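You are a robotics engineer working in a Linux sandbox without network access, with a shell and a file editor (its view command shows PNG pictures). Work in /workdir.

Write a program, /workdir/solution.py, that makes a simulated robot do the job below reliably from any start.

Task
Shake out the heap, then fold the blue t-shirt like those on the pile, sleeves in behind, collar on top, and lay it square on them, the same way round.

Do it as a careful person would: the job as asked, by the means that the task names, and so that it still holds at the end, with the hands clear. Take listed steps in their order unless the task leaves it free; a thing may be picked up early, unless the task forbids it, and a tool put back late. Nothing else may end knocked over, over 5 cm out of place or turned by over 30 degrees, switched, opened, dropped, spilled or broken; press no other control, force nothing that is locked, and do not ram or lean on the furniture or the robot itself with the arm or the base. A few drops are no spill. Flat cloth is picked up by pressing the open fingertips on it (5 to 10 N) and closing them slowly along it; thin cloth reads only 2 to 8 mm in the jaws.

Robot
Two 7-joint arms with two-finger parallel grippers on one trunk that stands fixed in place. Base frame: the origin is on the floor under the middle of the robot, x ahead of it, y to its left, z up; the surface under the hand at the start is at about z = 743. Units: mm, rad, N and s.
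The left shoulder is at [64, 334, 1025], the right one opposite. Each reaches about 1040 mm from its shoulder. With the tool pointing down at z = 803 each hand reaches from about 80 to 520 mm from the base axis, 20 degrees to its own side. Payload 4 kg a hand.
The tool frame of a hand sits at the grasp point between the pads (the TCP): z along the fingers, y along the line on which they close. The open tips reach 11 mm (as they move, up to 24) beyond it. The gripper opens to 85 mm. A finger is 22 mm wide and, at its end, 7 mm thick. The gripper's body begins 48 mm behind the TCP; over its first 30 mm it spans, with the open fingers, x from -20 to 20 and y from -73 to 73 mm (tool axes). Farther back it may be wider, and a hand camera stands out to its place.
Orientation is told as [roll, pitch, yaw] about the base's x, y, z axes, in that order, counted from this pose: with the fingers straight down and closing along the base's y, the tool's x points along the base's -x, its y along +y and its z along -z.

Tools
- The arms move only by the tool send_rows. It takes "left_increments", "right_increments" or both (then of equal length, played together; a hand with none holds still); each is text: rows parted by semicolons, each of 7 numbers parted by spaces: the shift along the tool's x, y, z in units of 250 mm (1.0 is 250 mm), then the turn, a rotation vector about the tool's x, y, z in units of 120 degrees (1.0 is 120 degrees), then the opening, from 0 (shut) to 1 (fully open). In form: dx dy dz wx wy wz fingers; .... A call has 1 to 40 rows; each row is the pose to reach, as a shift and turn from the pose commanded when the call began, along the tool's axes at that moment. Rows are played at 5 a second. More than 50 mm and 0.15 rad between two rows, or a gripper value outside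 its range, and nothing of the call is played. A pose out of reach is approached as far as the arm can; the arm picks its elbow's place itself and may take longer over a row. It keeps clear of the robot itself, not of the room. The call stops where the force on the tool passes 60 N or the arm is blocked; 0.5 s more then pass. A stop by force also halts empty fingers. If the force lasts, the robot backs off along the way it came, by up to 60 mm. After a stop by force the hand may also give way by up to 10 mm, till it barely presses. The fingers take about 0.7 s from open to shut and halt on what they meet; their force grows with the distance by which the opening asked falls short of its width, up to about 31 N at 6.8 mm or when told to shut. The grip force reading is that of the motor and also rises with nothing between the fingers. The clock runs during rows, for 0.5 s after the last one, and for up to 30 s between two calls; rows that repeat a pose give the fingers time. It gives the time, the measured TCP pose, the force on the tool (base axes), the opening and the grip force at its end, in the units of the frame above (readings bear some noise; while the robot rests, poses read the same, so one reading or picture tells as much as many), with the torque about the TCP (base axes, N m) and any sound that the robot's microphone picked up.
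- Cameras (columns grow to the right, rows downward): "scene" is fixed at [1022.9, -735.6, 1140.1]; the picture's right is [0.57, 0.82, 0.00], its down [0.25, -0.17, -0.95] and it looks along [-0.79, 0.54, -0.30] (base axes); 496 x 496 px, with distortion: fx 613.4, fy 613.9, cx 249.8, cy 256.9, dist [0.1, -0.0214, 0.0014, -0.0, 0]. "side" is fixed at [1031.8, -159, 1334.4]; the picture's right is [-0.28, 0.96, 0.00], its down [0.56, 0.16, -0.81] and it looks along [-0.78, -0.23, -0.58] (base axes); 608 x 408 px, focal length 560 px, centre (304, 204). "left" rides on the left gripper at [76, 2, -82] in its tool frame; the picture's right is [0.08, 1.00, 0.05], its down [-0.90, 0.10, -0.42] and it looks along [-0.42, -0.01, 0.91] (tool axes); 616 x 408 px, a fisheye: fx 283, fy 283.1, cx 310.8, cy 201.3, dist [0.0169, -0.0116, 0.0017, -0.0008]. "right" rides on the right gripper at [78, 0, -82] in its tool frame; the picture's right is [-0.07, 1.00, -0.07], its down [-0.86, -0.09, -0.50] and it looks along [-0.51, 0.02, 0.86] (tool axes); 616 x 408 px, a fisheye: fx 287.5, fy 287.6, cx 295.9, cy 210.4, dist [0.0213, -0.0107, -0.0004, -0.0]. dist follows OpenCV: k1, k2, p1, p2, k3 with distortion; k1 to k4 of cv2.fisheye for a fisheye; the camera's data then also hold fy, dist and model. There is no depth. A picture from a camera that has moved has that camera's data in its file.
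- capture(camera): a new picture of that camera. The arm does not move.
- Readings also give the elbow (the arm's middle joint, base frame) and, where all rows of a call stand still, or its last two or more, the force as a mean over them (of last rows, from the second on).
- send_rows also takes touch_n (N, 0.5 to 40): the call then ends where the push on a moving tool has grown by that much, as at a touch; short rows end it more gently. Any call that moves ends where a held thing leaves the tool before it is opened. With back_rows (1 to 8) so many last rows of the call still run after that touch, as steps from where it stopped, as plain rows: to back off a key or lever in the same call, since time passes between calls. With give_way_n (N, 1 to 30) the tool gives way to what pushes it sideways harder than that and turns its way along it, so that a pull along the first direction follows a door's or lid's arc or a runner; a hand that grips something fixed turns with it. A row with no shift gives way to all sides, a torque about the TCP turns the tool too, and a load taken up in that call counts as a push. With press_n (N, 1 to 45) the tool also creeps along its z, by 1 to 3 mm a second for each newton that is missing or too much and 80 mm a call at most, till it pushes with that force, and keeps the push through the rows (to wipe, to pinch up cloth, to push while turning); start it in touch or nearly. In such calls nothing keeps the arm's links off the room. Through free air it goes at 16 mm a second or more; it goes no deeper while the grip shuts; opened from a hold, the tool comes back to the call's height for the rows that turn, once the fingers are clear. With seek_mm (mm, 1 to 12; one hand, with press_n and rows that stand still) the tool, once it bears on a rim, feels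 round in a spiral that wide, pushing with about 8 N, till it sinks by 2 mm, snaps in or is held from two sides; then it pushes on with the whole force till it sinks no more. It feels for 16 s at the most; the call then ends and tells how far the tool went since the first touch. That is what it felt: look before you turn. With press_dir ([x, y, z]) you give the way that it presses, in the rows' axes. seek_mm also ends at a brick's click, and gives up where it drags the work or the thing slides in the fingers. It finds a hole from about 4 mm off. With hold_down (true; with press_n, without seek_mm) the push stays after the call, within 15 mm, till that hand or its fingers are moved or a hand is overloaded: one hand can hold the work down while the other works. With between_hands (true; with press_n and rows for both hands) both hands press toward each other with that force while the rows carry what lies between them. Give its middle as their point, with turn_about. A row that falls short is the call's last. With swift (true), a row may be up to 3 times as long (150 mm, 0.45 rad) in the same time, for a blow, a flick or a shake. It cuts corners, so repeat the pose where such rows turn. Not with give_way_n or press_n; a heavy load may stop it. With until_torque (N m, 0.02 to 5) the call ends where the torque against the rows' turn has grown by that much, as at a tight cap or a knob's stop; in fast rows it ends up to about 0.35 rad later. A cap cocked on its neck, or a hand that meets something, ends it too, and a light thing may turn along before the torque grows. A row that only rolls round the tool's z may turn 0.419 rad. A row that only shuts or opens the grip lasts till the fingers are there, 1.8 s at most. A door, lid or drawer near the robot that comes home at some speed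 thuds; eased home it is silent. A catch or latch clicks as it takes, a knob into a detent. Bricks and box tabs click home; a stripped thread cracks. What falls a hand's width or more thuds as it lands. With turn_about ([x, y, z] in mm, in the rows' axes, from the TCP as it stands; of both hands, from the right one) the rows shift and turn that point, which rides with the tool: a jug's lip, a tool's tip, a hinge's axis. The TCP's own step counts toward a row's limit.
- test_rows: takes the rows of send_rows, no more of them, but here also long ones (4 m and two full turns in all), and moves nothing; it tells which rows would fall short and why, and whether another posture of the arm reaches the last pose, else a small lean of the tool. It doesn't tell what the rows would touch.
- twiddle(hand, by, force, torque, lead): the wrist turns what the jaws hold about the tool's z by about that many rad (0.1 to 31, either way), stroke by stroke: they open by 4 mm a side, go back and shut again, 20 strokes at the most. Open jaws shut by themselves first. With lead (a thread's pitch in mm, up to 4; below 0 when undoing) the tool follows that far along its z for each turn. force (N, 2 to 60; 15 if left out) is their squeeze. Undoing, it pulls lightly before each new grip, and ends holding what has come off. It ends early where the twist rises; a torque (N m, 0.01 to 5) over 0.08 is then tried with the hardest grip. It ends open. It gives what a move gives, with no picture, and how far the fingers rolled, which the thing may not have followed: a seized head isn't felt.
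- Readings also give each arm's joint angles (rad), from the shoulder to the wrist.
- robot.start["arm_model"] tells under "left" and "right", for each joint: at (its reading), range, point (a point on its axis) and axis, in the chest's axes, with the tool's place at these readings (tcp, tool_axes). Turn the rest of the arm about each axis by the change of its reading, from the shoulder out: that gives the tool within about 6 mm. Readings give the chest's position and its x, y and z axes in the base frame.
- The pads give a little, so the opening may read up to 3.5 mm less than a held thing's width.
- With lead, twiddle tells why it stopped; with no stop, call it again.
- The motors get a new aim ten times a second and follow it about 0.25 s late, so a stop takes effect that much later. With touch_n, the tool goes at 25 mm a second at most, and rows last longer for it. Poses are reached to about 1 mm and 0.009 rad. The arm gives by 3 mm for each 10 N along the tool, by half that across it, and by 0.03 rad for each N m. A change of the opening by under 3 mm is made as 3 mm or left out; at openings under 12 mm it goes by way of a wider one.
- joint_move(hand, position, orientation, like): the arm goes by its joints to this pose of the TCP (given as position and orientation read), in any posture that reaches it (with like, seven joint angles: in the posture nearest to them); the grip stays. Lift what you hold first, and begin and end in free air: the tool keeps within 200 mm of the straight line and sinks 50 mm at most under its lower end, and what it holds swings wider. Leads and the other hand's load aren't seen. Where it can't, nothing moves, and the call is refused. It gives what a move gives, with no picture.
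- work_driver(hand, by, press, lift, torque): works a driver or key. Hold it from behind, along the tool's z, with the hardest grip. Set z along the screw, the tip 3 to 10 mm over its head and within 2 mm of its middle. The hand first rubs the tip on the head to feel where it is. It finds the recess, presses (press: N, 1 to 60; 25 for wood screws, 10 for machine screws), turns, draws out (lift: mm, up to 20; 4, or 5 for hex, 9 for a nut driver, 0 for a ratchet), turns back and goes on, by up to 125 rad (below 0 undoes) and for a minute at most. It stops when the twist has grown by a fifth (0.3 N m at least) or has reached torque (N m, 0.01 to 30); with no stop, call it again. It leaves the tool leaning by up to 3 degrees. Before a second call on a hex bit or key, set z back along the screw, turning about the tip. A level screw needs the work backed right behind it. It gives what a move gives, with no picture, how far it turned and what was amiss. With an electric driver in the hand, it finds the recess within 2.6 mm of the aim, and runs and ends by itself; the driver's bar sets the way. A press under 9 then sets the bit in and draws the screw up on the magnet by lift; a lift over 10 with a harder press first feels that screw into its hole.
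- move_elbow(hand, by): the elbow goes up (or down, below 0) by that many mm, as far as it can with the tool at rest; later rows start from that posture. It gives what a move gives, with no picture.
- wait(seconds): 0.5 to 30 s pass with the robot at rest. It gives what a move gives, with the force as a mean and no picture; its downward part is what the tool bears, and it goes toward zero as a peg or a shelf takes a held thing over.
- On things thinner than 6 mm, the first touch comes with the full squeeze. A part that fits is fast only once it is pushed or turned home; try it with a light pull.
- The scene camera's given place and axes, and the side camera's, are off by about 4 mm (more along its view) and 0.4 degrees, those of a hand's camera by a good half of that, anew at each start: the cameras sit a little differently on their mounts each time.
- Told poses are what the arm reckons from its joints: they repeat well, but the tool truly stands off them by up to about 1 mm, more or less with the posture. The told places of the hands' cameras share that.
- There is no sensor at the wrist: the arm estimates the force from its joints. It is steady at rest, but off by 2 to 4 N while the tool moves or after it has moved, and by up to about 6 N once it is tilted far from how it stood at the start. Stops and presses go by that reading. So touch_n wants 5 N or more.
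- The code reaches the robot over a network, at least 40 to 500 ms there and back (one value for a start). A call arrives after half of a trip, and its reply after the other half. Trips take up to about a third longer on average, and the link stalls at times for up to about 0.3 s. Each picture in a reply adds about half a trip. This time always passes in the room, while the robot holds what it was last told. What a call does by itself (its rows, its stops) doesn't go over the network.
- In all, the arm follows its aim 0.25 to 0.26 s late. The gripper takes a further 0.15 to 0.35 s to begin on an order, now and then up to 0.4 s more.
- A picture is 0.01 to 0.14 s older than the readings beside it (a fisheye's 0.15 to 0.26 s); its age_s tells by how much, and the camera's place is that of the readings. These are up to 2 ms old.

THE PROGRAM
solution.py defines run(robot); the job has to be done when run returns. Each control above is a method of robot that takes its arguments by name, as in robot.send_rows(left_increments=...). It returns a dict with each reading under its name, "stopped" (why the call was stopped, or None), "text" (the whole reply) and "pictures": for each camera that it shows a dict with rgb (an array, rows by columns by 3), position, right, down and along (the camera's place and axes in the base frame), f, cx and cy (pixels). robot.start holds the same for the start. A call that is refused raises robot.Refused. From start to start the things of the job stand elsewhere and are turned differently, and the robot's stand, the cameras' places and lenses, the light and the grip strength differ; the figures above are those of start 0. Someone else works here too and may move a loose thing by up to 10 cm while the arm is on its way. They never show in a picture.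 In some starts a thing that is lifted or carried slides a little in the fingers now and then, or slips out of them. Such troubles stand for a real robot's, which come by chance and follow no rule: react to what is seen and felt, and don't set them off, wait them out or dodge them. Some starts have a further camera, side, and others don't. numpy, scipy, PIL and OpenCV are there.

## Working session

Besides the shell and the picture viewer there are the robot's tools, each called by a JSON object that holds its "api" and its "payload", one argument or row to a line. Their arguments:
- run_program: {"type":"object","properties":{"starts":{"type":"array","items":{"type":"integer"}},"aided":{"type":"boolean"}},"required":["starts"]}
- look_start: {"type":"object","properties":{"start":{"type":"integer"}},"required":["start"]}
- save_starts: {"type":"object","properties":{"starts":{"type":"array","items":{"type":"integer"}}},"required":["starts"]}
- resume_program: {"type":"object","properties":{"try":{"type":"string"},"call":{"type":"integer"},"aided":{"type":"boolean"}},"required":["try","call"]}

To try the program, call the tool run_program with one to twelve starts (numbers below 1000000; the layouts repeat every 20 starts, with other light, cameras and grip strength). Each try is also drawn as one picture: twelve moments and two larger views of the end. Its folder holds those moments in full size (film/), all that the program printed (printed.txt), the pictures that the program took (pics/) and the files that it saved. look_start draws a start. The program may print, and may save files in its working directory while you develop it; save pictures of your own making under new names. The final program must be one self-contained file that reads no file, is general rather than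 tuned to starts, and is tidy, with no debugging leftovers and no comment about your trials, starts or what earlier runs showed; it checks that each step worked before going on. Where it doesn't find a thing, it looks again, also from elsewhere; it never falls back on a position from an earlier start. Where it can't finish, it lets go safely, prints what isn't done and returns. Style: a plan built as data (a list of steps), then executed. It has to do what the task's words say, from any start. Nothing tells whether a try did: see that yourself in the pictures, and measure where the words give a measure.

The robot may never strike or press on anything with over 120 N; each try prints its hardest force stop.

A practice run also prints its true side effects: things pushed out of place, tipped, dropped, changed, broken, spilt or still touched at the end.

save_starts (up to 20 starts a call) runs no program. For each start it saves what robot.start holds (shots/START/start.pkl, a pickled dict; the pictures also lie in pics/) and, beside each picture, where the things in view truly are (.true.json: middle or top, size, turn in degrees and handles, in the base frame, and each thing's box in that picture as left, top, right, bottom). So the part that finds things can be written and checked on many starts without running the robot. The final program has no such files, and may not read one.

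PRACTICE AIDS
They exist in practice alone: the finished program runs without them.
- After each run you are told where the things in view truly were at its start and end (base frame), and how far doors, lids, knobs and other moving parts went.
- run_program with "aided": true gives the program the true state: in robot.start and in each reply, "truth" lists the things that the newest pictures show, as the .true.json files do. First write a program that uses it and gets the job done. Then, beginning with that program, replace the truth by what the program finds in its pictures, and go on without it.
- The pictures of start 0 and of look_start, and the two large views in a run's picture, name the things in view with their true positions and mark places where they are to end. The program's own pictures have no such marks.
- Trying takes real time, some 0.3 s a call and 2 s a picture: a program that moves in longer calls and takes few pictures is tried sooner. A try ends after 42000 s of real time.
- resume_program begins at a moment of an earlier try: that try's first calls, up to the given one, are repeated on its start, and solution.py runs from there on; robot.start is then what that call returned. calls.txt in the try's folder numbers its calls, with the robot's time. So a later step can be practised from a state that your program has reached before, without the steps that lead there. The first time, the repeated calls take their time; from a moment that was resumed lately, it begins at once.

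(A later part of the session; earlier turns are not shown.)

```bash
cd /workdir; ls; ls dev; wc -l dev/main.py solution.py; ls runs | tail -30
```

```text
__pycache__
dev
pics
runs
shots
solution.py
start0
base.py
crop.py
data.py
dbg.py
e1.py
e10.py
e2.py
e3.py
e4.py
e5.py
e6.py
e7.py
e8.py
e9.py
fake.py
fit.py
fl.py
fl2.py
fl3.py
fold.py
geo.py
h.py
job.py
k2.py
lg.sh
ln.py
main.py
main_016.py
main_017.py
main_019.py
main_023.py
main_027.py
main_032.py
main_035.py
main_036.py
main_038.py
main_039.py
main_040.py
maps.py
mk.sh
mont.py
o.png
o1.png
ov0.png
ov1.png
overview.py
pk.py
real.py
rl.py
sd.py
sl.py
sub.py
sum.sh
sv.py
t1.py
t2.py
t3.py
t4.py
t5.py
t6.py
t7.py
t8.py
t9.py
top.py
tv.py
uv.py
vs.py
wd.py
x1.py
x2.py
x3.py
x4.py
x5.py
x6.py
x7.py
x8.py
zoom.py
  1175 dev/main.py
  1181 solution.py
  2356 total
038_start151
038_start153
038_start154
038_start155
038_start156
038_start159
039_start160
039_start161
039_start162
039_start163
039_start164
039_start165
039_start166
039_start167
039_start168
039_start169
039_start170
039_start171
040_start172
040_start173
040_start174
040_start175
040_start176
040_start177
040_start178
040_start179
040_start180
040_start182
040_start186
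040_start187
```

```bash
cd /workdir; sed -n 1,420p dev/main.py
```

```text
"""Shakes out a t-shirt, folds it like those on the pile and lays it square on them.

The heap is shaken and spread until its outline is that of a shirt lying on its front.
The sleeves are folded onto its back and the hem up to the collar; held by that fold, it is turned over
onto the pile. Each step is checked in a picture, and one that went wrong leads back to an earlier one.
Lengths are in mm and angles in rad, in the base frame.
"""
from collections import namedtuple
from itertools import permutations, takewhile
import pickle, time  # DEV

import cv2
import numpy as np
from scipy import ndimage
from scipy.spatial import cKDTree
from scipy.spatial.transform import Rotation as Rot
np.set_printoptions(precision=1, suppress=True, linewidth=200)  # DEV
T0 = time.time()  # DEV
def note(*a):  # DEV
    with open('log.txt', 'a') as f: print(*[f'{v:.2f}' if isinstance(v, float) else v for v in a], file=f)  # DEV

# The robot.
HANDS = ('left', 'right')
UP = np.array([0.0, 0.0, 1.0])
DOWN = np.diag([-1.0, 1.0, -1.0])
UPPER_ARM, FOREARM, WRIST = 420.8, 314.4, 309.5
OPEN = 85.0
THINNEST = 0.3          # shut jaws read more than this when they hold cloth,
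FIRM = 1.1              # and more than this when they hold enough of it to lift the shirt
NEAREST_X = 355.0       # the left hand stays this far ahead, clear of the right arm,
LIFTING_X = 490.0       # and goes out this far as it rises
SPLAY = 0.55            # the left hand leans away by this much where the hands work close together,
NARROW = (49, -67)      # and at the closest they stand this far to the left of the cloth's middle
TAUT = 1.8              # the pull, in N, of cloth stretched between the hands
PRESS = {'left': 4.0, 'right': 1.8}     # fingertips are aimed this far into the table for a pinch,
SKIM = PRESS['right'] + 7               # and this much higher to pass over the shirt where it lies flat
# Sections of a hand: distance behind the TCP, half depth, half width when shut, share of the opening.
HAND_SECTIONS = ((-15, 12, 10, 0.5), (20, 14, 22, 0.5), (50, 22, 35, 0.5), (85, 40, 66, 0),
                 (120, 46, 48, 0), (160, 48, 48, 0), (200, 48, 48, 0))

# The table, and the grid onto which pictures are mapped.
NOMINAL_TABLE = 743.0
BOARD_RIM = 33.0
CELL = 2.0
MAP_X, MAP_Y = np.meshgrid(np.arange(1150, 150, -CELL), np.arange(350, -1250, -CELL), indexing='ij')
MAP = np.stack([MAP_X, MAP_Y], -1)
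WORK_AREA = (MAP_X > 380) & (MAP_X < 1000) & (MAP_Y < 100) & (MAP_Y > -1100)
SEARCH_SPOTS = ((450, -750), (450, -430), (550, -150), (550, 50), (750, -350), (750, -700))

# The shirt: u runs to the right of its middle as seen from the front, v up from the hem.
HEM, CUFF, SEAM, SHOULDER, NECK, MOTIF = (150, 0), (247, 325), (138, 393), (122, 399), (0, 424), (0, 310)
HALF = np.array([HEM, (154, 255), (198, 240), CUFF, SEAM, (66, 420), (55, 435), (25, 424)], float)
PATTERN = np.vstack([HALF, HALF[::-1] * (-1, 1)])
SLEEVE_GRIP = 316       # the v at which a sleeve is taken to be folded in
TAPER = 15.0            # the hem is folded in by this much more, so that its flaps stay shut when it hangs
FACING = 0.5            # cloth is laid out along this heading, so the left hand reaches both its ends


def mirror(point):
    return -point[0], point[1]


# Where the left and the right hand may take a shirt whose outline misses the pattern by no more than misfit.
# The first hold lays it on its front with the collar near; the others bring an earlier one into reach.
# A hold that was used before is used again only on a better fit.
Hold = namedtuple('Hold', 'left right misfit', defaults=[16.3])
BY_SHOULDERS, BY_HEM = Hold(mirror(SHOULDER), SHOULDER, 9.0), Hold(mirror(HEM), HEM)
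HOLDS = (BY_SHOULDERS, BY_HEM, Hold(mirror(SHOULDER), SHOULDER), Hold(HEM, CUFF), Hold(CUFF, HEM),
         Hold(mirror(CUFF), mirror(HEM)), Hold(SHOULDER, mirror(SHOULDER), 10.0), Hold(HEM, mirror(HEM)),
         Hold(SHOULDER, mirror(SHOULDER)), Hold(mirror(HEM), mirror(CUFF)))


class Setback(Exception):
    """A step did not come out as meant."""


class Slip(Setback):
    """The fingers hold no cloth."""


class Blocked(Setback):
    """The arms did not get to the end of a move."""


# ---------------------------------------------------------------- geometry

def unit(v):
    return np.asarray(v, float) / (np.linalg.norm(v) + 1e-12)


def heading(a):
    return np.array([np.cos(a), np.sin(a)])


def angle(v):
    return float(np.arctan2(v[1], v[0]))


def wrap(a, period=2 * np.pi):
    return (a + period / 2) % period - period / 2


def across(v):
    return np.array([-v[1], v[0]])


def at(xy, z):
    return np.array([xy[0], xy[1], z], float)


def distance(a, b):
    return np.linalg.norm(np.subtract(a, b), axis=-1)


def resample(polygon, step):
    ring = np.vstack([polygon, polygon[:1]])
    s = np.r_[0, np.cumsum(distance(ring[1:], ring[:-1]))]
    return np.column_stack([np.interp(np.arange(0, s[-1], step), s, c) for c in ring.T])


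class Frame:
    """Axes on the table: v along the direction, u to the left of it."""

    def __init__(self, origin, direction):
        self.origin, self.direction = np.asarray(origin, float), direction
        self.ahead = heading(direction)
        self.left = across(self.ahead)

    def place(self, u, v):
        return self.origin + self.left * u + self.ahead * v

    def local(self, xy):
        return (xy - self.origin) @ self.left, (xy - self.origin) @ self.ahead


class Box(Frame):
    """The smallest rectangle round some points, with its v axis nearest to a given direction."""

    def __init__(self, points, direction):
        centre, _, degrees = cv2.minAreaRect(points.astype('f4'))
        super().__init__(centre, wrap(direction + wrap(np.radians(degrees) - direction, np.pi / 2)))
        self.points = points
        self.width, self.length = (np.ptp(c) for c in self.local(points))

    def beyond(self, xy):
        u, v = self.local(xy)
        return np.maximum(abs(u) - self.width / 2, abs(v) - self.length / 2)


# ---------------------------------------------------------------- arms

class Pose(namedtuple('Pose', 'p lean turn gap')):
    """The TCP, the way the fingers lean from straight down, the heading of the tool's x, the opening."""

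    @property
    def axes(self):
        swing = Rot.from_rotvec([self.lean[1], -self.lean[0], 0])
        return (swing * Rot.from_euler('z', self.turn + np.pi)).as_matrix() @ DOWN

    @property
    def tips(self):
        """The middle between the fingertips, at the height of their lowest corner."""
        axes = self.axes
        out = 24 - 57 * (1 - np.sqrt(1 - ((self.gap / 2 - 6) / 57) ** 2))
        return self.p + axes[:, 2] * out - UP * (11 * abs(axes[2, 0]) + (self.gap / 2 + 7) * abs(axes[2, 1]))

    def shifted(self, by):
        return self._replace(p=self.p + by)

    def opened(self, gap):
        """Another opening, with the fingertips staying where they are."""
        other = self._replace(gap=gap)
        return other.shifted(self.tips - other.tips)


class Arms:
    """Moves both hands through absolute poses."""

    def __init__(self, robot):
        self.robot = robot
        self.reading = start = robot.start
        self.shoulder, self.pose = {}, {}
        self.gripping = ()
        for hand in HANDS:
            self.shoulder[hand] = np.add(start['chest position'], start['arm_model'][hand]['point'][1])
            wound = start[hand + '_joint angles'][6] * (1 if hand == 'right' else -1)
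            turn = self.bearing(hand, np.array(start[hand + '_position'])) + wound
            self.pose[hand] = Pose(None, None, turn, min(start[hand + '_gripper_width'], OPEN))
            self.sync(hand)

    def sync(self, hand):
        axes = Rot.from_euler('xyz', self.reading[hand + '_orientation']).as_matrix() @ DOWN
        lean = unit(axes[:2, 2]) * np.arccos(np.clip(-axes[2, 2], -1, 1))
        turn = angle(Rot.from_rotvec([-lean[1], lean[0], 0]).apply(axes[:, 0]))
        old = self.pose[hand]
        self.pose[hand] = Pose(np.array(self.reading[hand + '_position']), lean, old.turn + wrap(turn - old.turn), old.gap)

    def holds(self, hand):
        return self.pose[hand].gap == 0 and self.reading[hand + '_gripper_width'] > THINNEST

    def bearing(self, hand, point):
        return angle(point[:2] - self.shoulder[hand][:2])

    def reaches(self, hand, pose):
        """Whether the wrist is in range and, with the elbow up, not bent too far."""
        fingers = pose.axes[:, 2]
        wrist = pose.p - WRIST * fingers - self.shoulder[hand]
        far = np.linalg.norm(wrist)
        if not 270 < far < 718:
            return False
        slant = np.arccos((FOREARM ** 2 + far ** 2 - UPPER_ARM ** 2) / (2 * FOREARM * far))
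        out = wrist / far
        return np.arccos((out * np.cos(slant) - unit(UP - out * out[2]) * np.sin(slant)) @ fingers) < 1.9

    def reach(self, hand, tips, turn=None, lean=(0.0, 0.0), gap=0.0):
        """The pose with the fingertips there, leaning out or in as little as the arm allows."""
        bearing = self.bearing(hand, tips)
        turn = bearing if turn is None else np.clip(turn, bearing - 2.3, bearing + 2.3)
        for more in sorted(np.arange(-20, 95) * 0.02, key=abs):
            pose = Pose(np.zeros(3), lean + heading(bearing) * more, turn, gap)
            pose = pose.shifted(tips - pose.tips)
            if self.reaches(hand, pose):
                return pose
        note('unreachable', hand, tips)  # DEV
        raise Setback('a place is out of reach')

    def rows(self, paths):
        texts = {}
        for hand, path in paths.items():
            back = self.pose[hand].axes.T
            rows = [(*(back @ (q.p - self.pose[hand].p) / 250),
                     *(Rot.from_matrix(back @ q.axes).as_rotvec() / np.radians(120)), q.gap / OPEN) for q in path]
            texts[hand + '_increments'] = '; '.join(' '.join(f'{v:.5f}' for v in row) for row in rows)
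        return texts

    def route(self, way, step):
        """Rows through a list of stations, each of which gives a pose for the same hands."""
        paths = {hand: [self.pose[hand]] for hand in way[0]}
        for station in way:
            legs = [(path, path[-1], station[hand]) for hand, path in paths.items()]
            count = int(np.ceil(max(max(distance(a.p, b.p) / step, 1,
                                        np.hypot(distance(a.lean, b.lean) * 1.2, b.turn - a.turn) / 0.12)
                                    for _, a, b in legs)))
            for path, a, b in legs:
                path += [Pose(*(x + (y - x) * (i + 1) / count for x, y in zip(a, b))) for i in range(count)]
        return {hand: path[1:] for hand, path in paths.items()}

    def play(self, paths, **options):
        for first in range(0, max(map(len, paths.values())), 40):
            part = {hand: path[first:first + 40] for hand, path in paths.items()}
            self.reading = self.robot.send_rows(**self.rows(part), **options)
            self.pose.update({hand: path[-1] for hand, path in part.items()})
            stopped = self.reading['stopped']
            short = max(distance(self.reading[hand + '_position'], self.pose[hand].p) for hand in part) > 20
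            r = self.reading  # DEV
            note(f"  {r['clock']:.0f} R{time.time()-T0:.0f}", *[f"{h[0]}{np.round(self.pose[h].tips).astype(int).tolist()} e{distance(r[h+'_position'], self.pose[h].p):.0f} F{r[h+'_force'][2]} w{r[h+'_gripper_width']} J{r[h+'_joint angles'][2]:.1f},{r[h+'_joint angles'][5]:.1f},{r[h+'_joint angles'][6]:.1f}" for h in part], ' '.join(l for l in r['text'].split('\n') if ': [' not in l or 'joint' in l)[:600] if short and 'touch_n' not in options else (stopped or '')[:90])  # DEV
            if stopped or short:
                for hand in part:
                    self.sync(hand)
            if not all(self.holds(hand) for hand in self.gripping):
                raise Slip('the shirt is not in the fingers')
            if stopped and 'touch_n' in options:
                return True
            if stopped and 'left the tool' not in stopped:
                raise Setback('a move was stopped')
            if stopped or short:
                raise Blocked('a move fell short')
        return False

    def move(self, *way, step=44.0, rest=0, **options):
        """Goes through the stations and tells whether a touch ended the move."""
        paths = self.route(way + way[-1:] * rest, step)
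        for _ in range(2):
            try:
                return self.play(paths, **options)
            except Blocked:
                if not self.reading['stopped']:
                    self.raise_elbows()
                done = min(np.argmin([distance(q.p, self.pose[hand].p) for q in path]) for hand, path in paths.items())
                paths = self.route([dict(zip(paths, row)) for row in zip(*paths.values())][done:], step)
        return self.play(paths, **options)

    def raise_elbows(self):
        """Keeps the elbows, which drift sideways, out of the other arm's way."""
        for hand in HANDS[::-1]:
            self.reading = self.robot.move_elbow(hand=hand, by=200)
        note('  elbows', *[self.reading[h + '_joint angles'][2] for h in HANDS], self.reading['stopped'])  # DEV

    def untwist(self, hand):
        """Brings an arm whose wrist or shoulder has flipped over back into its usual posture."""
        joints = self.reading[hand + '_joint angles']
        if joints[5] < 0 or abs(joints[2]) > 1.2:
            usual = [-self.bearing(hand, self.pose[hand].p), 0.2, 0.0, 1.6, 0.0, 1.3, 0.0]
            self.reading = self.robot.joint_move(hand=hand, position=self.reading[hand + '_position'],
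                                                 orientation=self.reading[hand + '_orientation'], like=usual)
            note('untwist', hand, self.reading[hand + '_joint angles'], self.reading['stopped'])  # DEV
            self.sync(hand)

    def can_move(self, *way):
        paths = {hand: [station[hand] for station in way] for hand in way[0]}
        try:
            text = self.robot.test_rows(**self.rows(paths))['text']
        except self.robot.Refused as refusal:
            text = str(refusal)
        if 'every row is in reach' not in text: note('cannot', text[:300])  # DEV
        return 'every row is in reach' in text

    def pinch(self, poses, toward=(0, 0)):
        """Sets the open fingertips on the cloth and shuts them along it, toward one finger if asked."""
        if len(poses) > 1:
            self.move(raised(poses, 70))
            self.raise_elbows()
        self.move(raised(poses, 70), raised(poses, 35), rest=2)
        paths = {}
        for hand, pose in poses.items():
            self.sync(hand)
            paths[hand] = [pose.shifted(UP * height) for height in (14, 4, 0)]
            for i, gap in enumerate([*np.linspace(pose.gap, 0, 7)[1:], 0]):
                # The slight twist keeps a row from waiting for the fingers.
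                twisted = pose.opened(gap)._replace(turn=pose.turn + 0.008 * (1 - i % 2))
                paths[hand].append(twisted.shifted(at(toward, 0) * (pose.gap - gap) / 2))
        self.play(paths)
        if not all(self.reading[hand + '_gripper_width'] > FIRM for hand in poses):
            self.move({hand: self.pose[hand]._replace(gap=pose.gap) for hand, pose in poses.items()}, raised(poses, 70))
            raise Slip('the fingers missed the cloth')
        self.gripping = tuple(poses)

    def release(self, *way, **options):
        self.gripping = ()
        self.move(*way, **options)

    def let_go(self, hand):
        opened = self.pose[hand].opened(45)
        clear = opened.tips + UP * 100
        if hand == 'left':
            clear[:2] = max(clear[0], LIFTING_X), clear[1] + 60
        self.release({hand: opened}, {hand: self.reach(hand, clear, opened.turn, opened.lean, opened.gap)})


def raised(poses, height):
    return {hand: pose.shifted(UP * height) for hand, pose in poses.items()}


class Pair:
    """Both hands as one bar, which faces at right angles to the line between them."""

    def __init__(self, arms, splay=0.0):
        self.arms, self.splay = arms, {'left': splay, 'right': 0.0}
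        left, right = (arms.pose[hand].tips[:2] for hand in HANDS)
        self.centre, self.width, self.facing = (left + right) / 2, distance(left, right), facing_of(left, right)
        self.turn = {hand: arms.pose[hand].turn - self.facing for hand in HANDS}

    def at(self, centre, z, facing, gap=0.0):
        bar = Frame(centre, facing)
        return {hand: self.arms.reach(hand, at(bar.place(side * self.width / 2, 0), z), facing + self.turn[hand],
                                      -bar.left * self.splay[hand], gap)
                for hand, side in zip(HANDS, (1, -1))}


def facing_of(left, right):
    return wrap(angle(left - right) - np.pi / 2)


# ---------------------------------------------------------------- pictures

def to_cell(xy):
    return tuple(np.clip(np.round((MAP[0, 0, i] - xy[..., i]) / CELL).astype(int), 0, MAP.shape[i] - 1) for i in (0, 1))


def contour(mask):
    ring = max(cv2.findContours(mask.astype('u1'), cv2.RETR_EXTERNAL, cv2.CHAIN_APPROX_NONE)[0], key=len)[:, 0]
    return ndimage.gaussian_filter1d(MAP[ring[:, 1], ring[:, 0]], 1.0, axis=0, mode='wrap')


def area(mask):
    return mask.sum() * CELL ** 2


def patches(mask, least):
    """The connected parts of a mask with at least that area, the largest first."""
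    labels, _ = ndimage.label(mask)
    sizes = np.bincount(labels.ravel())[1:] * CELL ** 2
    return [labels == i + 1 for i in np.argsort(-sizes) if sizes[i] >= least]


def is_blue(colour):
    return ndimage.binary_opening(colour[..., 2] > 1.73 * colour[..., 0])


def is_motif(colour):
    return ndimage.binary_opening(colour[..., 0] > 1.6 * colour[..., 2])


class Picture:
    """A picture of the right hand's camera."""

    def __init__(self, arms):
        reply = arms.robot.capture(camera='right')
        self.camera, self.tool = reply['pictures']['right'], arms.pose['right']
        self.eye = np.array(self.camera['position'])
        self.truth = reply.get('truth')  # DEV

    def flatten(self, z, pile=None):
        """Its colours on the grid at that height, as shares of the table's, and how steeply each cell is seen."""
        camera = self.camera
        rays = np.dstack([MAP, np.full(MAP_X.shape, z)]) - self.eye
        x, y, depth = (rays @ camera[name] for name in ('right', 'down', 'along'))
        off = np.hypot(x, y) + 1e-9
        theta = np.arctan2(off, depth)
        scale = theta * np.polyval([*camera['dist'][::-1], 1], theta ** 2) / off
        column, row = camera['f'] * x * scale + camera['cx'], camera['fy'] * y * scale + camera['cy']
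        rows, columns = camera['rgb'].shape[:2]
        seen = (theta < 1.0) & (column > 2) & (column < columns - 3) & (row > 2) & (row < rows - 3)
        seen &= ~self.behind_fingers(rays)
        if pile:
            for height in (z, pile.top):
                seen &= pile.box.beyond(self.eye[:2] + rays[..., :2] * (self.eye[2] - height) / (self.eye[2] - z)) > 16
        colour = cv2.remap(camera['rgb'], column.astype('f4'), row.astype('f4'), cv2.INTER_LINEAR) + 6.0
        return colour / np.median(colour[seen & WORK_AREA], axis=0), seen * -rays[..., 2] / np.linalg.norm(rays, axis=-1)
```

```bash
cd /workdir; sed -n 420,800p dev/main.py
```

```text
    def behind_fingers(self, rays):
        axes, half = self.tool.axes, self.tool.gap / 2
        eye, rays = (self.eye - self.tool.p) @ axes, rays @ axes
        hidden = np.zeros(MAP_X.shape, bool)
        for face in (14, -14):
            share = (face - eye[0]) / np.minimum(rays[..., 0], -1e-6)
            y, z = abs(eye[1] + share * rays[..., 1]), eye[2] + share * rays[..., 2]
            hidden |= (share < 1) & (z < 15) & (y < half + 16 + np.clip(-5 - z, 0, 45)) & ((y > half - 5) | (z < -22))
        return hidden


def mosaic(views):
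    """Flattened pictures as one, each cell taken from where it is seen most steeply."""
    weights = [steep[..., None] ** 24 for _, steep in views]
    colour = (sum(view[0] * weight for view, weight in zip(views, weights)) + 1e-30) / (sum(weights) + 1e-30)
    return colour, np.max([steep for _, steep in views], axis=0)


def find_table_edge(colour, steep):
    """The near edge of the table, as a frame whose v runs onto the table."""
    shade = np.log(colour)
    change = np.linalg.norm(np.roll(shade, 2, 0) - np.roll(shade, -2, 0), axis=-1)
    seen = ndimage.binary_erosion(steep > 0, iterations=2)
    y = np.arange(-900, -100, 8.0)
    lines = []
    for x in np.arange(226, 450, 2.0):
        for slope in np.arange(-0.2, 0.2, 0.005):
            cells = to_cell(np.column_stack([x + slope * (y + 500), y]))
            sample = np.sort(change[cells][seen[cells]])
            if len(sample) > 30 and sample[len(sample) * 3 // 10] > 0.06:
                lines.append((sample[len(sample) * 3 // 10], x, slope))
    if not lines:
        return None
    outermost = max(x for _, x, _ in lines)
    _, x, slope = max(line for line in lines if line[1] > outermost - 16)
    return Frame((x, -500), -np.arctan(slope))


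Pile = namedtuple('Pile', 'box top motif')


def find_folded(picture, z):
    """The rectangle and the middle of the motif of a folded shirt whose top is near that height."""
    colour, _ = picture.flatten(z)
    found = []
    cloth = ndimage.binary_fill_holes(ndimage.binary_closing(is_blue(colour), iterations=5))
    for patch in patches(ndimage.binary_opening(cloth, iterations=2), 20000):
        motif = patches(patch & is_motif(colour), 800)
        box = Box(contour(patch), 0.0)
        if motif and area(patch) > 0.82 * box.width * box.length:
            found.append((area(patch) / (box.width * box.length), patch, box, MAP[motif[0]].mean(0)))
    if not found:
        return None
    _, patch, box, motif = max(found, key=lambda entry: entry[0])
    inside = ndimage.binary_erosion(patch, iterations=3)

    def pale_tail(direction):
        """The motif has a pale string, which hangs away from the collar."""
        u, v = Frame(motif, direction).local(MAP)
        red = colour[..., 0][inside & (abs(u) < 18) & (v < -54) & (v > -95)]
        return np.percentile(red, 95) if len(red) else 0

    return Box(contour(patch), max(box.direction + np.arange(4) * np.pi / 2, key=pale_tail)), motif


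Fit = namedtuple('Fit', 'misfit matrix collar')


class Shirt:
    """The shirt as it is seen lying on the table."""

    def __init__(self, mask, colour):
        self.mask = mask
        self.points, self.outline = MAP[mask], contour(mask)
        self.centre = self.points.mean(0)
        self.openness = area(mask) / cv2.contourArea(PATTERN.astype('f4'))
        motif = mask & is_motif(colour)
        self.face_up = area(motif) > 400
        self.motif = MAP[motif].mean(0) if self.face_up else None

    def corners(self):
        disc = cv2.getStructuringElement(cv2.MORPH_ELLIPSE, (35, 35)).astype('f4')
        filled = cv2.filter2D(self.mask.astype('f4'), -1, disc / disc.sum())[to_cell(self.outline)]
        filled = ndimage.gaussian_filter1d(filled, 2.0, mode='wrap')
        sharpest = filled == ndimage.minimum_filter1d(filled, 41, mode='wrap')
        return list(self.outline[sharpest & (filled < max(0.39, filled.min() + 0.04))])

    def edge_point(self, near, outward):
        """Where the cloth ends on a line through a point."""
        u, v = Frame(near, angle(outward)).local(self.points)
        along = np.sort(v[(abs(u) < 8) & (abs(v) < 70)])
        if len(along) < 4:
            raise Setback('an edge of the shirt is not where it should be')
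        return near + outward * (along[-4:].mean() + 1)

    def corner_grip(self, corner):
        """The place, the closing direction and the opening for pinching up a corner."""
        inward = unit(self.points[distance(self.points, corner) < 45].mean(0) - corner)
        return corner + inward * 20, across(inward), 50.0

    def pattern_grip(self, fit, point):
        """The same for a point of the pattern."""
        if point[1] == SHOULDER[1]:
            up = fit.collar.ahead
            return self.edge_point(fit.collar.place(0, point[1] - NECK[1]) + unit(fit.matrix[0]) * point[0], up) - up * 9, up, 38.0
        place = np.array([*point, 1]) @ fit.matrix
        outward = unit(np.array([np.sign(point[0]), -1 if point[1] == HEM[1] else 0]) @ fit.matrix[:2])
        away = distance(self.outline, place)
        near = self.outline[away < away.min() + 50]
        return self.corner_grip(near[np.argmax(near @ outward)])

    def half_widths(self, frame, side, stations):
        u, v = frame.local(self.points)
        return np.array([np.max(side * u[abs(v - station) < 12], initial=0) for station in stations])

    def find_collar(self, matrix):
        """The frame in which the pattern's collar and shoulders best match the outline."""
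        top = resample(PATTERN, 4)
        top = top[top[:, 1] > 405] - NECK
        miss = np.ones(MAP_X.shape)
        miss[to_cell(self.outline)] = 0
        miss = np.minimum(ndimage.distance_transform_edt(miss) * CELL, 12)
        guess = np.array([*NECK, 1]) @ matrix
        near = self.outline[np.argsort(distance(self.outline, guess))[:70]]
        found = []
        for direction in angle(matrix[1]) + np.arange(-0.4, 0.41, 0.04):
            axes = Frame((0, 0), direction)
            spots = np.vstack([near + axes.ahead * v for v in range(-6, 7, 2)])
            mean = miss[to_cell(spots[:, None] + top @ np.array([axes.left, axes.ahead]))].mean(1)
            mean += (distance(spots, guess) / 40) ** 2
            found.append((mean.min(), Frame(spots[mean.argmin()], direction)))
        return min(found, key=lambda entry: entry[0])[1]

    def fit(self):
        """The affine map from the pattern to the table that suits the outline best."""
        tree = cKDTree(self.outline)
        model = resample(PATTERN, 10)
        lifted = np.column_stack([model, np.ones(len(model))])
        trust = np.where(abs(model[:, 0]) > 156, 0.2, 1.0)
        fits = []
        for direction in np.arange(0, 2 * np.pi, 0.4):
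            up = heading(direction)
            matrix = np.vstack([-across(up), up, self.centre - 225 * up])
            for i in range(40):
                miss, nearest = tree.query(lifted @ matrix)
                target, weight = self.outline[nearest], trust / (1 + (miss / max(8, 40 - 2 * i)) ** 2)
                if i < 20:
                    middle, aim = (np.average(p, axis=0, weights=weight) for p in (model, target))
                    m = (model - middle).T @ ((target - aim) * weight[:, None])
                    right = unit([m[0, 0] + m[1, 1], m[0, 1] - m[1, 0]])
                    matrix = np.vstack([right, across(right), aim - middle @ np.vstack([right, across(right)])])
                else:
                    root = np.sqrt(weight)[:, None]
                    matrix = np.linalg.lstsq(lifted * root, target * root, rcond=None)[0]
            misfit = np.average(np.minimum(miss, 30), weights=trust) + 20 * abs(np.linalg.svd(matrix[:2])[1] - 1).sum()
            if self.face_up:
                misfit += distance(self.motif, np.array([*MOTIF, 1]) @ matrix) / 15
            else:
                matrix[0] *= -1
            fits.append((misfit, matrix))
        misfit, matrix = min(fits, key=lambda entry: entry[0])
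        return Fit(misfit, matrix, self.find_collar(matrix))


# ---------------------------------------------------------------- the job

class Job:
    def __init__(self, robot):
        self.arms = Arms(robot)
        self.table, self.expected = NOMINAL_TABLE, SEARCH_SPOTS[1]
        self.table_edge = self.pile = self.seat = self.shirt = self.body = self.packet = None
        self.stackings = 0
        self.count = 0  # DEV

    def snap(self, *cameras):  # DEV
        for c in cameras:  # DEV
            if c in self.arms.robot.start['pictures']: self.arms.robot.capture(camera=c)  # DEV
    def stage(self, tag, frame):  # DEV
        r = self.arms.robot.capture(camera='right')  # DEV
        for t in r.get('truth') or []:  # DEV
            if t['name'] == 'blue t-shirt': note('  T', tag, [[int(v) for v in (*frame.local(np.array(c[:2])), c[2] - self.seat)] for c in t['own_corners'] + [t['neck'], self.arms.pose['right'].tips]], t['top_z'] - self.seat)  # DEV
    def keep(self, name, pictures):  # DEV
        self.count += 1  # DEV
        cams = [dict(p.camera, tool=(p.tool.p, p.tool.axes), gap=p.tool.gap, truth=p.truth) for p in pictures]  # DEV
        pickle.dump((cams, self.table), open(f'{name}{self.count:02d}.pkl', 'wb'))  # DEV
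        for t in pictures[-1].truth or []:  # DEV
            if t['name'] == 'blue t-shirt': note(' truth', name, self.count, [[int(v) for v in c] for c in t['own_corners'] + [t['neck']]], t['lies_open'], t['top_z'])  # DEV

    # Looking.

    def look(self, spot):
        """Takes a picture from above a spot, with the left hand out of the way."""
        arms = self.arms
        home = arms.shoulder['right'][:2]
        bearing = arms.bearing('right', np.array(spot))
        spot = home + heading(bearing) * np.clip(distance(spot, home) - 40, 340, 800)
        aside = np.maximum(arms.shoulder['left'][:2] + (400, -40), (0, spot[1] + 240))
        arms.move({'left': arms.reach('left', at(aside, self.table + 300), gap=OPEN),
                   'right': arms.reach('right', at(spot, self.table + 330), lean=heading(bearing) * 0.35, gap=OPEN)}, rest=1)
        for hand in HANDS:
            arms.untwist(hand)
        return Picture(arms)

    def view_pile(self, spot, z):
        """Measures the folded shirt on top near a spot; the shift of its motif between two views gives its height."""
        pictures = [self.look(spot), self.look(spot - np.array([0, 160]))]
        views = [find_folded(picture, z) for picture in pictures]
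        self.last_views = pictures  # DEV
        if not all(views):
            return None
        a, b = ((motif - picture.eye[:2]) / (z - picture.eye[2]) for (_, motif), picture in zip(views, pictures))
        top = z + (views[1][1] - views[0][1]) @ (a - b) / ((a - b) @ (a - b))
        view = find_folded(pictures[0], top)
        if view: note('pile', view[0].origin, np.degrees(view[0].direction), view[0].width, view[0].length, top, np.array(view[0].local(view[1])))  # DEV
        return view and Pile(view[0], top, view[1])

    def check_pile(self):
        """Follows the pile if it has been moved, and tells whether its top is bare."""
        old = self.pile
        seen = self.view_pile(old.box.origin, old.top)
        if seen and distance(seen.box.origin, old.box.origin) > 30:
            seen = self.view_pile(seen.box.origin, old.top)
        bare = bool(seen) and max(abs(seen.top - old.top), abs(seen.box.width - old.box.width),
                                  abs(seen.box.length - old.box.length)) < 10
        if bare:
            self.pile = seen
        return bare

    def survey(self, height=6.0):
        """Looks at the shirt until all of its outline has been seen from well above."""
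        spots = [self.expected, *SEARCH_SPOTS]
        allowed = self.table_edge.local(MAP)[1] > -30
        off_board = (self.pile.box.beyond(MAP) > BOARD_RIM + 14) & (self.table_edge.local(MAP)[1] > 10)
        views, shirt = [], None
        pictures = []  # DEV
        while spots and len(views) < 9:
            picture = self.look(spots.pop(0))
            views.append(picture.flatten(self.table + height, self.pile))
            pictures.append(picture)  # DEV
            colour, steep = mosaic(views)
            motif = ndimage.binary_dilation(is_motif(colour) & off_board, iterations=2)
            found = patches(ndimage.binary_fill_holes(is_blue(colour) | motif) & allowed, 3000)
            if found:
                shirt = Shirt(found[0], colour)
                outline = shirt.outline[self.pile.box.beyond(shirt.outline) > BOARD_RIM]
                quality = ndimage.minimum_filter(steep, 7)[to_cell(outline)]
                spots = []
                if len(outline) and quality.min() < 0.88:
                    worst = outline[np.argmin(quality)]
                    spots = [worst + unit(shirt.centre - worst) * 70]
        self.keep('map', pictures)  # DEV
        if not shirt:
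            raise Setback('the shirt is not on the table')
        self.shirt, self.expected = shirt, shirt.centre
        return shirt

    def overhang(self):
        """How far cloth reaches beyond the top face of the pile, with each edge seen from straight above."""
        box, beyond = self.pile.box, []
        pictures = []  # DEV
        for side in (1, -1):
            picture = self.look(box.place(side * (box.width / 2 + 15), side * (box.length / 2 + 15)))
            pictures.append(picture)  # DEV
            for cloth in patches(is_blue(picture.flatten(self.seat)[0]) & (box.beyond(MAP) < 100), 3000)[:1]:
                u, v = box.local(contour(cloth))
                beyond += [max(side * u) - box.width / 2, max(side * v) - box.length / 2]
        note('overhang', np.array(beyond)); self.keep('rim', pictures)  # DEV
        return max(beyond, default=np.inf)

    def feel(self, spot, highest, lowest):
        """The height of what lies under a spot."""
        def station(z):
            return {'right': self.arms.reach('right', at(spot, z))}
        self.arms.move(station(highest + 60), station(highest), rest=2)
        if not self.arms.move(station(lowest), step=4, touch_n=6):
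            raise Setback('no surface was felt')
        height = self.arms.pose['right'].tips[2] - 0.3
        self.arms.move(station(height + 100))
        return height

    # Taking hold and laying down.

    def clear_of_pile(self, pose):
        ring = np.arange(12) * np.pi / 6
        x, y, z = pose.axes.T
        hull = np.vstack([pose.p - back * z + np.outer(np.cos(ring) * deep, x) + np.outer(np.sin(ring) * (wide + share * pose.gap), y)
                          for back, deep, wide, share in HAND_SECTIONS])
        away = self.pile.box.beyond(hull[:, :2])
        return not np.any((away < 20) & (hull[:, 2] < self.seat + 5) | (away < BOARD_RIM + 2) & (hull[:, 2] < self.table + 12))

    def grasp_pose(self, hand, spot, closing, gap, slack=1.57, swing=0.0, splay=0.0):
        """Both fingertips on the table, closing within slack of a direction, with room to swing the wrist later."""
        bearing = self.arms.bearing(hand, spot)
        middle = bearing - np.clip(swing / 2, -0.6, 0.6)
        options = []
        for off in np.linspace(-slack, slack, 17):
            for turn in {centre + wrap(angle(closing) + np.pi / 2 + off - centre, np.pi) for centre in (bearing, middle)}:
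                for tilt in np.arange(splay, 1.1, 0.04):
                    pose = Pose(np.zeros(3), heading(turn) * tilt, turn, gap)
                    pose = pose.shifted(at(spot, self.table - PRESS[hand]) - pose.tips)
                    if self.arms.reaches(hand, pose):
                        if self.clear_of_pile(pose):
                            sideways = tilt * np.sin(turn - bearing)
                            wound = max(0, abs(turn + swing - bearing) - 2.0)
                            options.append((off ** 2 + tilt ** 2 + 6 * sideways ** 2 + 2 * wound ** 2, pose))
                        break
        if not options:
            raise Setback('the cloth cannot be reached')
        return min(options, key=lambda option: option[0])[1]

    def pair_poses(self, left, right):
        """Poses of both hands for two grips."""
        facing = facing_of(left[0], right[0])
        if abs(facing - 0.2) > 1.92 or distance(left[0], right[0]) < 160:
            raise Setback('the hands would be in each other\'s way')
        poses = {hand: self.grasp_pose(hand, *grip, swing=FACING - facing) for hand, grip in zip(HANDS, (left, right))}
        if not self.arms.can_move(raised(poses, 70), poses):
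            raise Setback('the arms would be in each other\'s way')
        note('pair', left[0], right[0], np.degrees(facing), *[f'({np.linalg.norm(q.lean):.2f} {q.turn:.2f})' for q in poses.values()])  # DEV
        return poses

    def room_for(self, outline, length):
        """A frame, at the left hand's grip, in which an outline lies on free table and in that hand's reach."""
        axes = Frame((0, 0), FACING)
        grid = np.meshgrid(np.arange(NEAREST_X, 600, 5), self.pile.box.origin[1] - np.arange(100, 600, 5))
        spots = np.stack(grid, -1).reshape(-1, 2)
        cloth = spots[:, None] + np.vstack([outline, outline + (0, 80)]) @ np.array([axes.left, axes.ahead])
        room = np.minimum(self.pile.box.beyond(cloth) - BOARD_RIM, self.table_edge.local(cloth)[1] - 8).min(1)
        reach = np.maximum(*(distance(spots + axes.ahead * s, self.arms.shoulder['left'][:2]) for s in (0, length)))
        best = np.argmin((reach / 900) ** 12 + 0.5 * np.exp(-room / 20))
        note('room', spots[best], reach[best], room[best])  # DEV
        return Frame(spots[best], FACING)

    def shake(self, poses):
        self.arms.move(poses)
        self.arms.play({hand: [pose.shifted(UP * -depth) for depth in (65, 0, 65, 0, 30)]
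                        for hand, pose in poses.items()}, swift=True)

    def trail(self):
        """Lifts and shakes what the right hand holds, and draws it out on the table, its lowest end to the left."""
        arms = self.arms
        track = self.room_for(resample(np.array([(60, -90), (60, 90), (-420, 90), (-420, -90)]), 20), 0)

        def station(u, height, tilt):
            spot = track.place(u, 0)
            return {'right': arms.reach('right', at(spot, self.table + height), lean=heading(arms.bearing('right', spot)) * tilt)}
        held = arms.pose['right']
        arms.move({'right': arms.reach('right', at(held.tips, max(held.tips[2], self.table + 200)), held.turn)})
        self.shake(station(-60, 620, 0.9))
        arms.move(station(0, 480, 0.7), station(-440, 30, 0.1))
        arms.let_go('right')
        self.expected = track.place(-250, 0)

    def lay_out(self, poses, hold):
        """Lifts the shirt with both hands, pulls it taut, shakes it and lays it down toward the robot."""
        arms = self.arms
        outline = hanging_outline(hold or BY_HEM)
        track = self.room_for(outline, outline[:, 1].max() - 25)
        arms.pinch(poses)
        pair = Pair(arms)

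        def station(v, height, gap=0.0):
            return pair.at(track.place(-pair.width / 2, v), self.table + height, FACING, gap)
        left = arms.pose['left'].tips[:2]
        uncrossed = Frame(left + track.ahead * max(0, LIFTING_X - left[0]), min(pair.facing, 0.9))
        arms.move(pair.at(uncrossed.place(-pair.width / 2, 0), self.table + 170, uncrossed.direction), station(240, 460), rest=2)
        if hold and hold.left[1] == SHOULDER[1]:
            pair.width = max(pair.width, 2 * SHOULDER[0]) + 7
        else:
            # The left hand rests, so that it feels the first light pull.
            slack, pull, widest = np.array(arms.reading['left_force'][:2]), 0.0, min(pair.width + 150, 500)
            while pull < TAUT and pair.width < widest:
                pair.width += 20 if pull < TAUT / 3 else 11
                arms.move({'right': station(240, 460)['right']})
                pull = (slack - arms.reading['left_force'][:2]) @ track.left
                note('pull', pair.width, pull, arms.reading['left_force'], arms.reading['left_grasp_force'])  # DEV
            self.shake(station(240, 460))
        far = max(v for v in range(0, 511, 10) if v <= 240 or track.place(-pair.width, v)[0] < 990 and all(
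            distance(track.place(u, v), arms.shoulder[hand][:2]) < 975 for hand, u in zip(HANDS, (0, -pair.width))))
        note('width', pair.width, far)  # DEV
```

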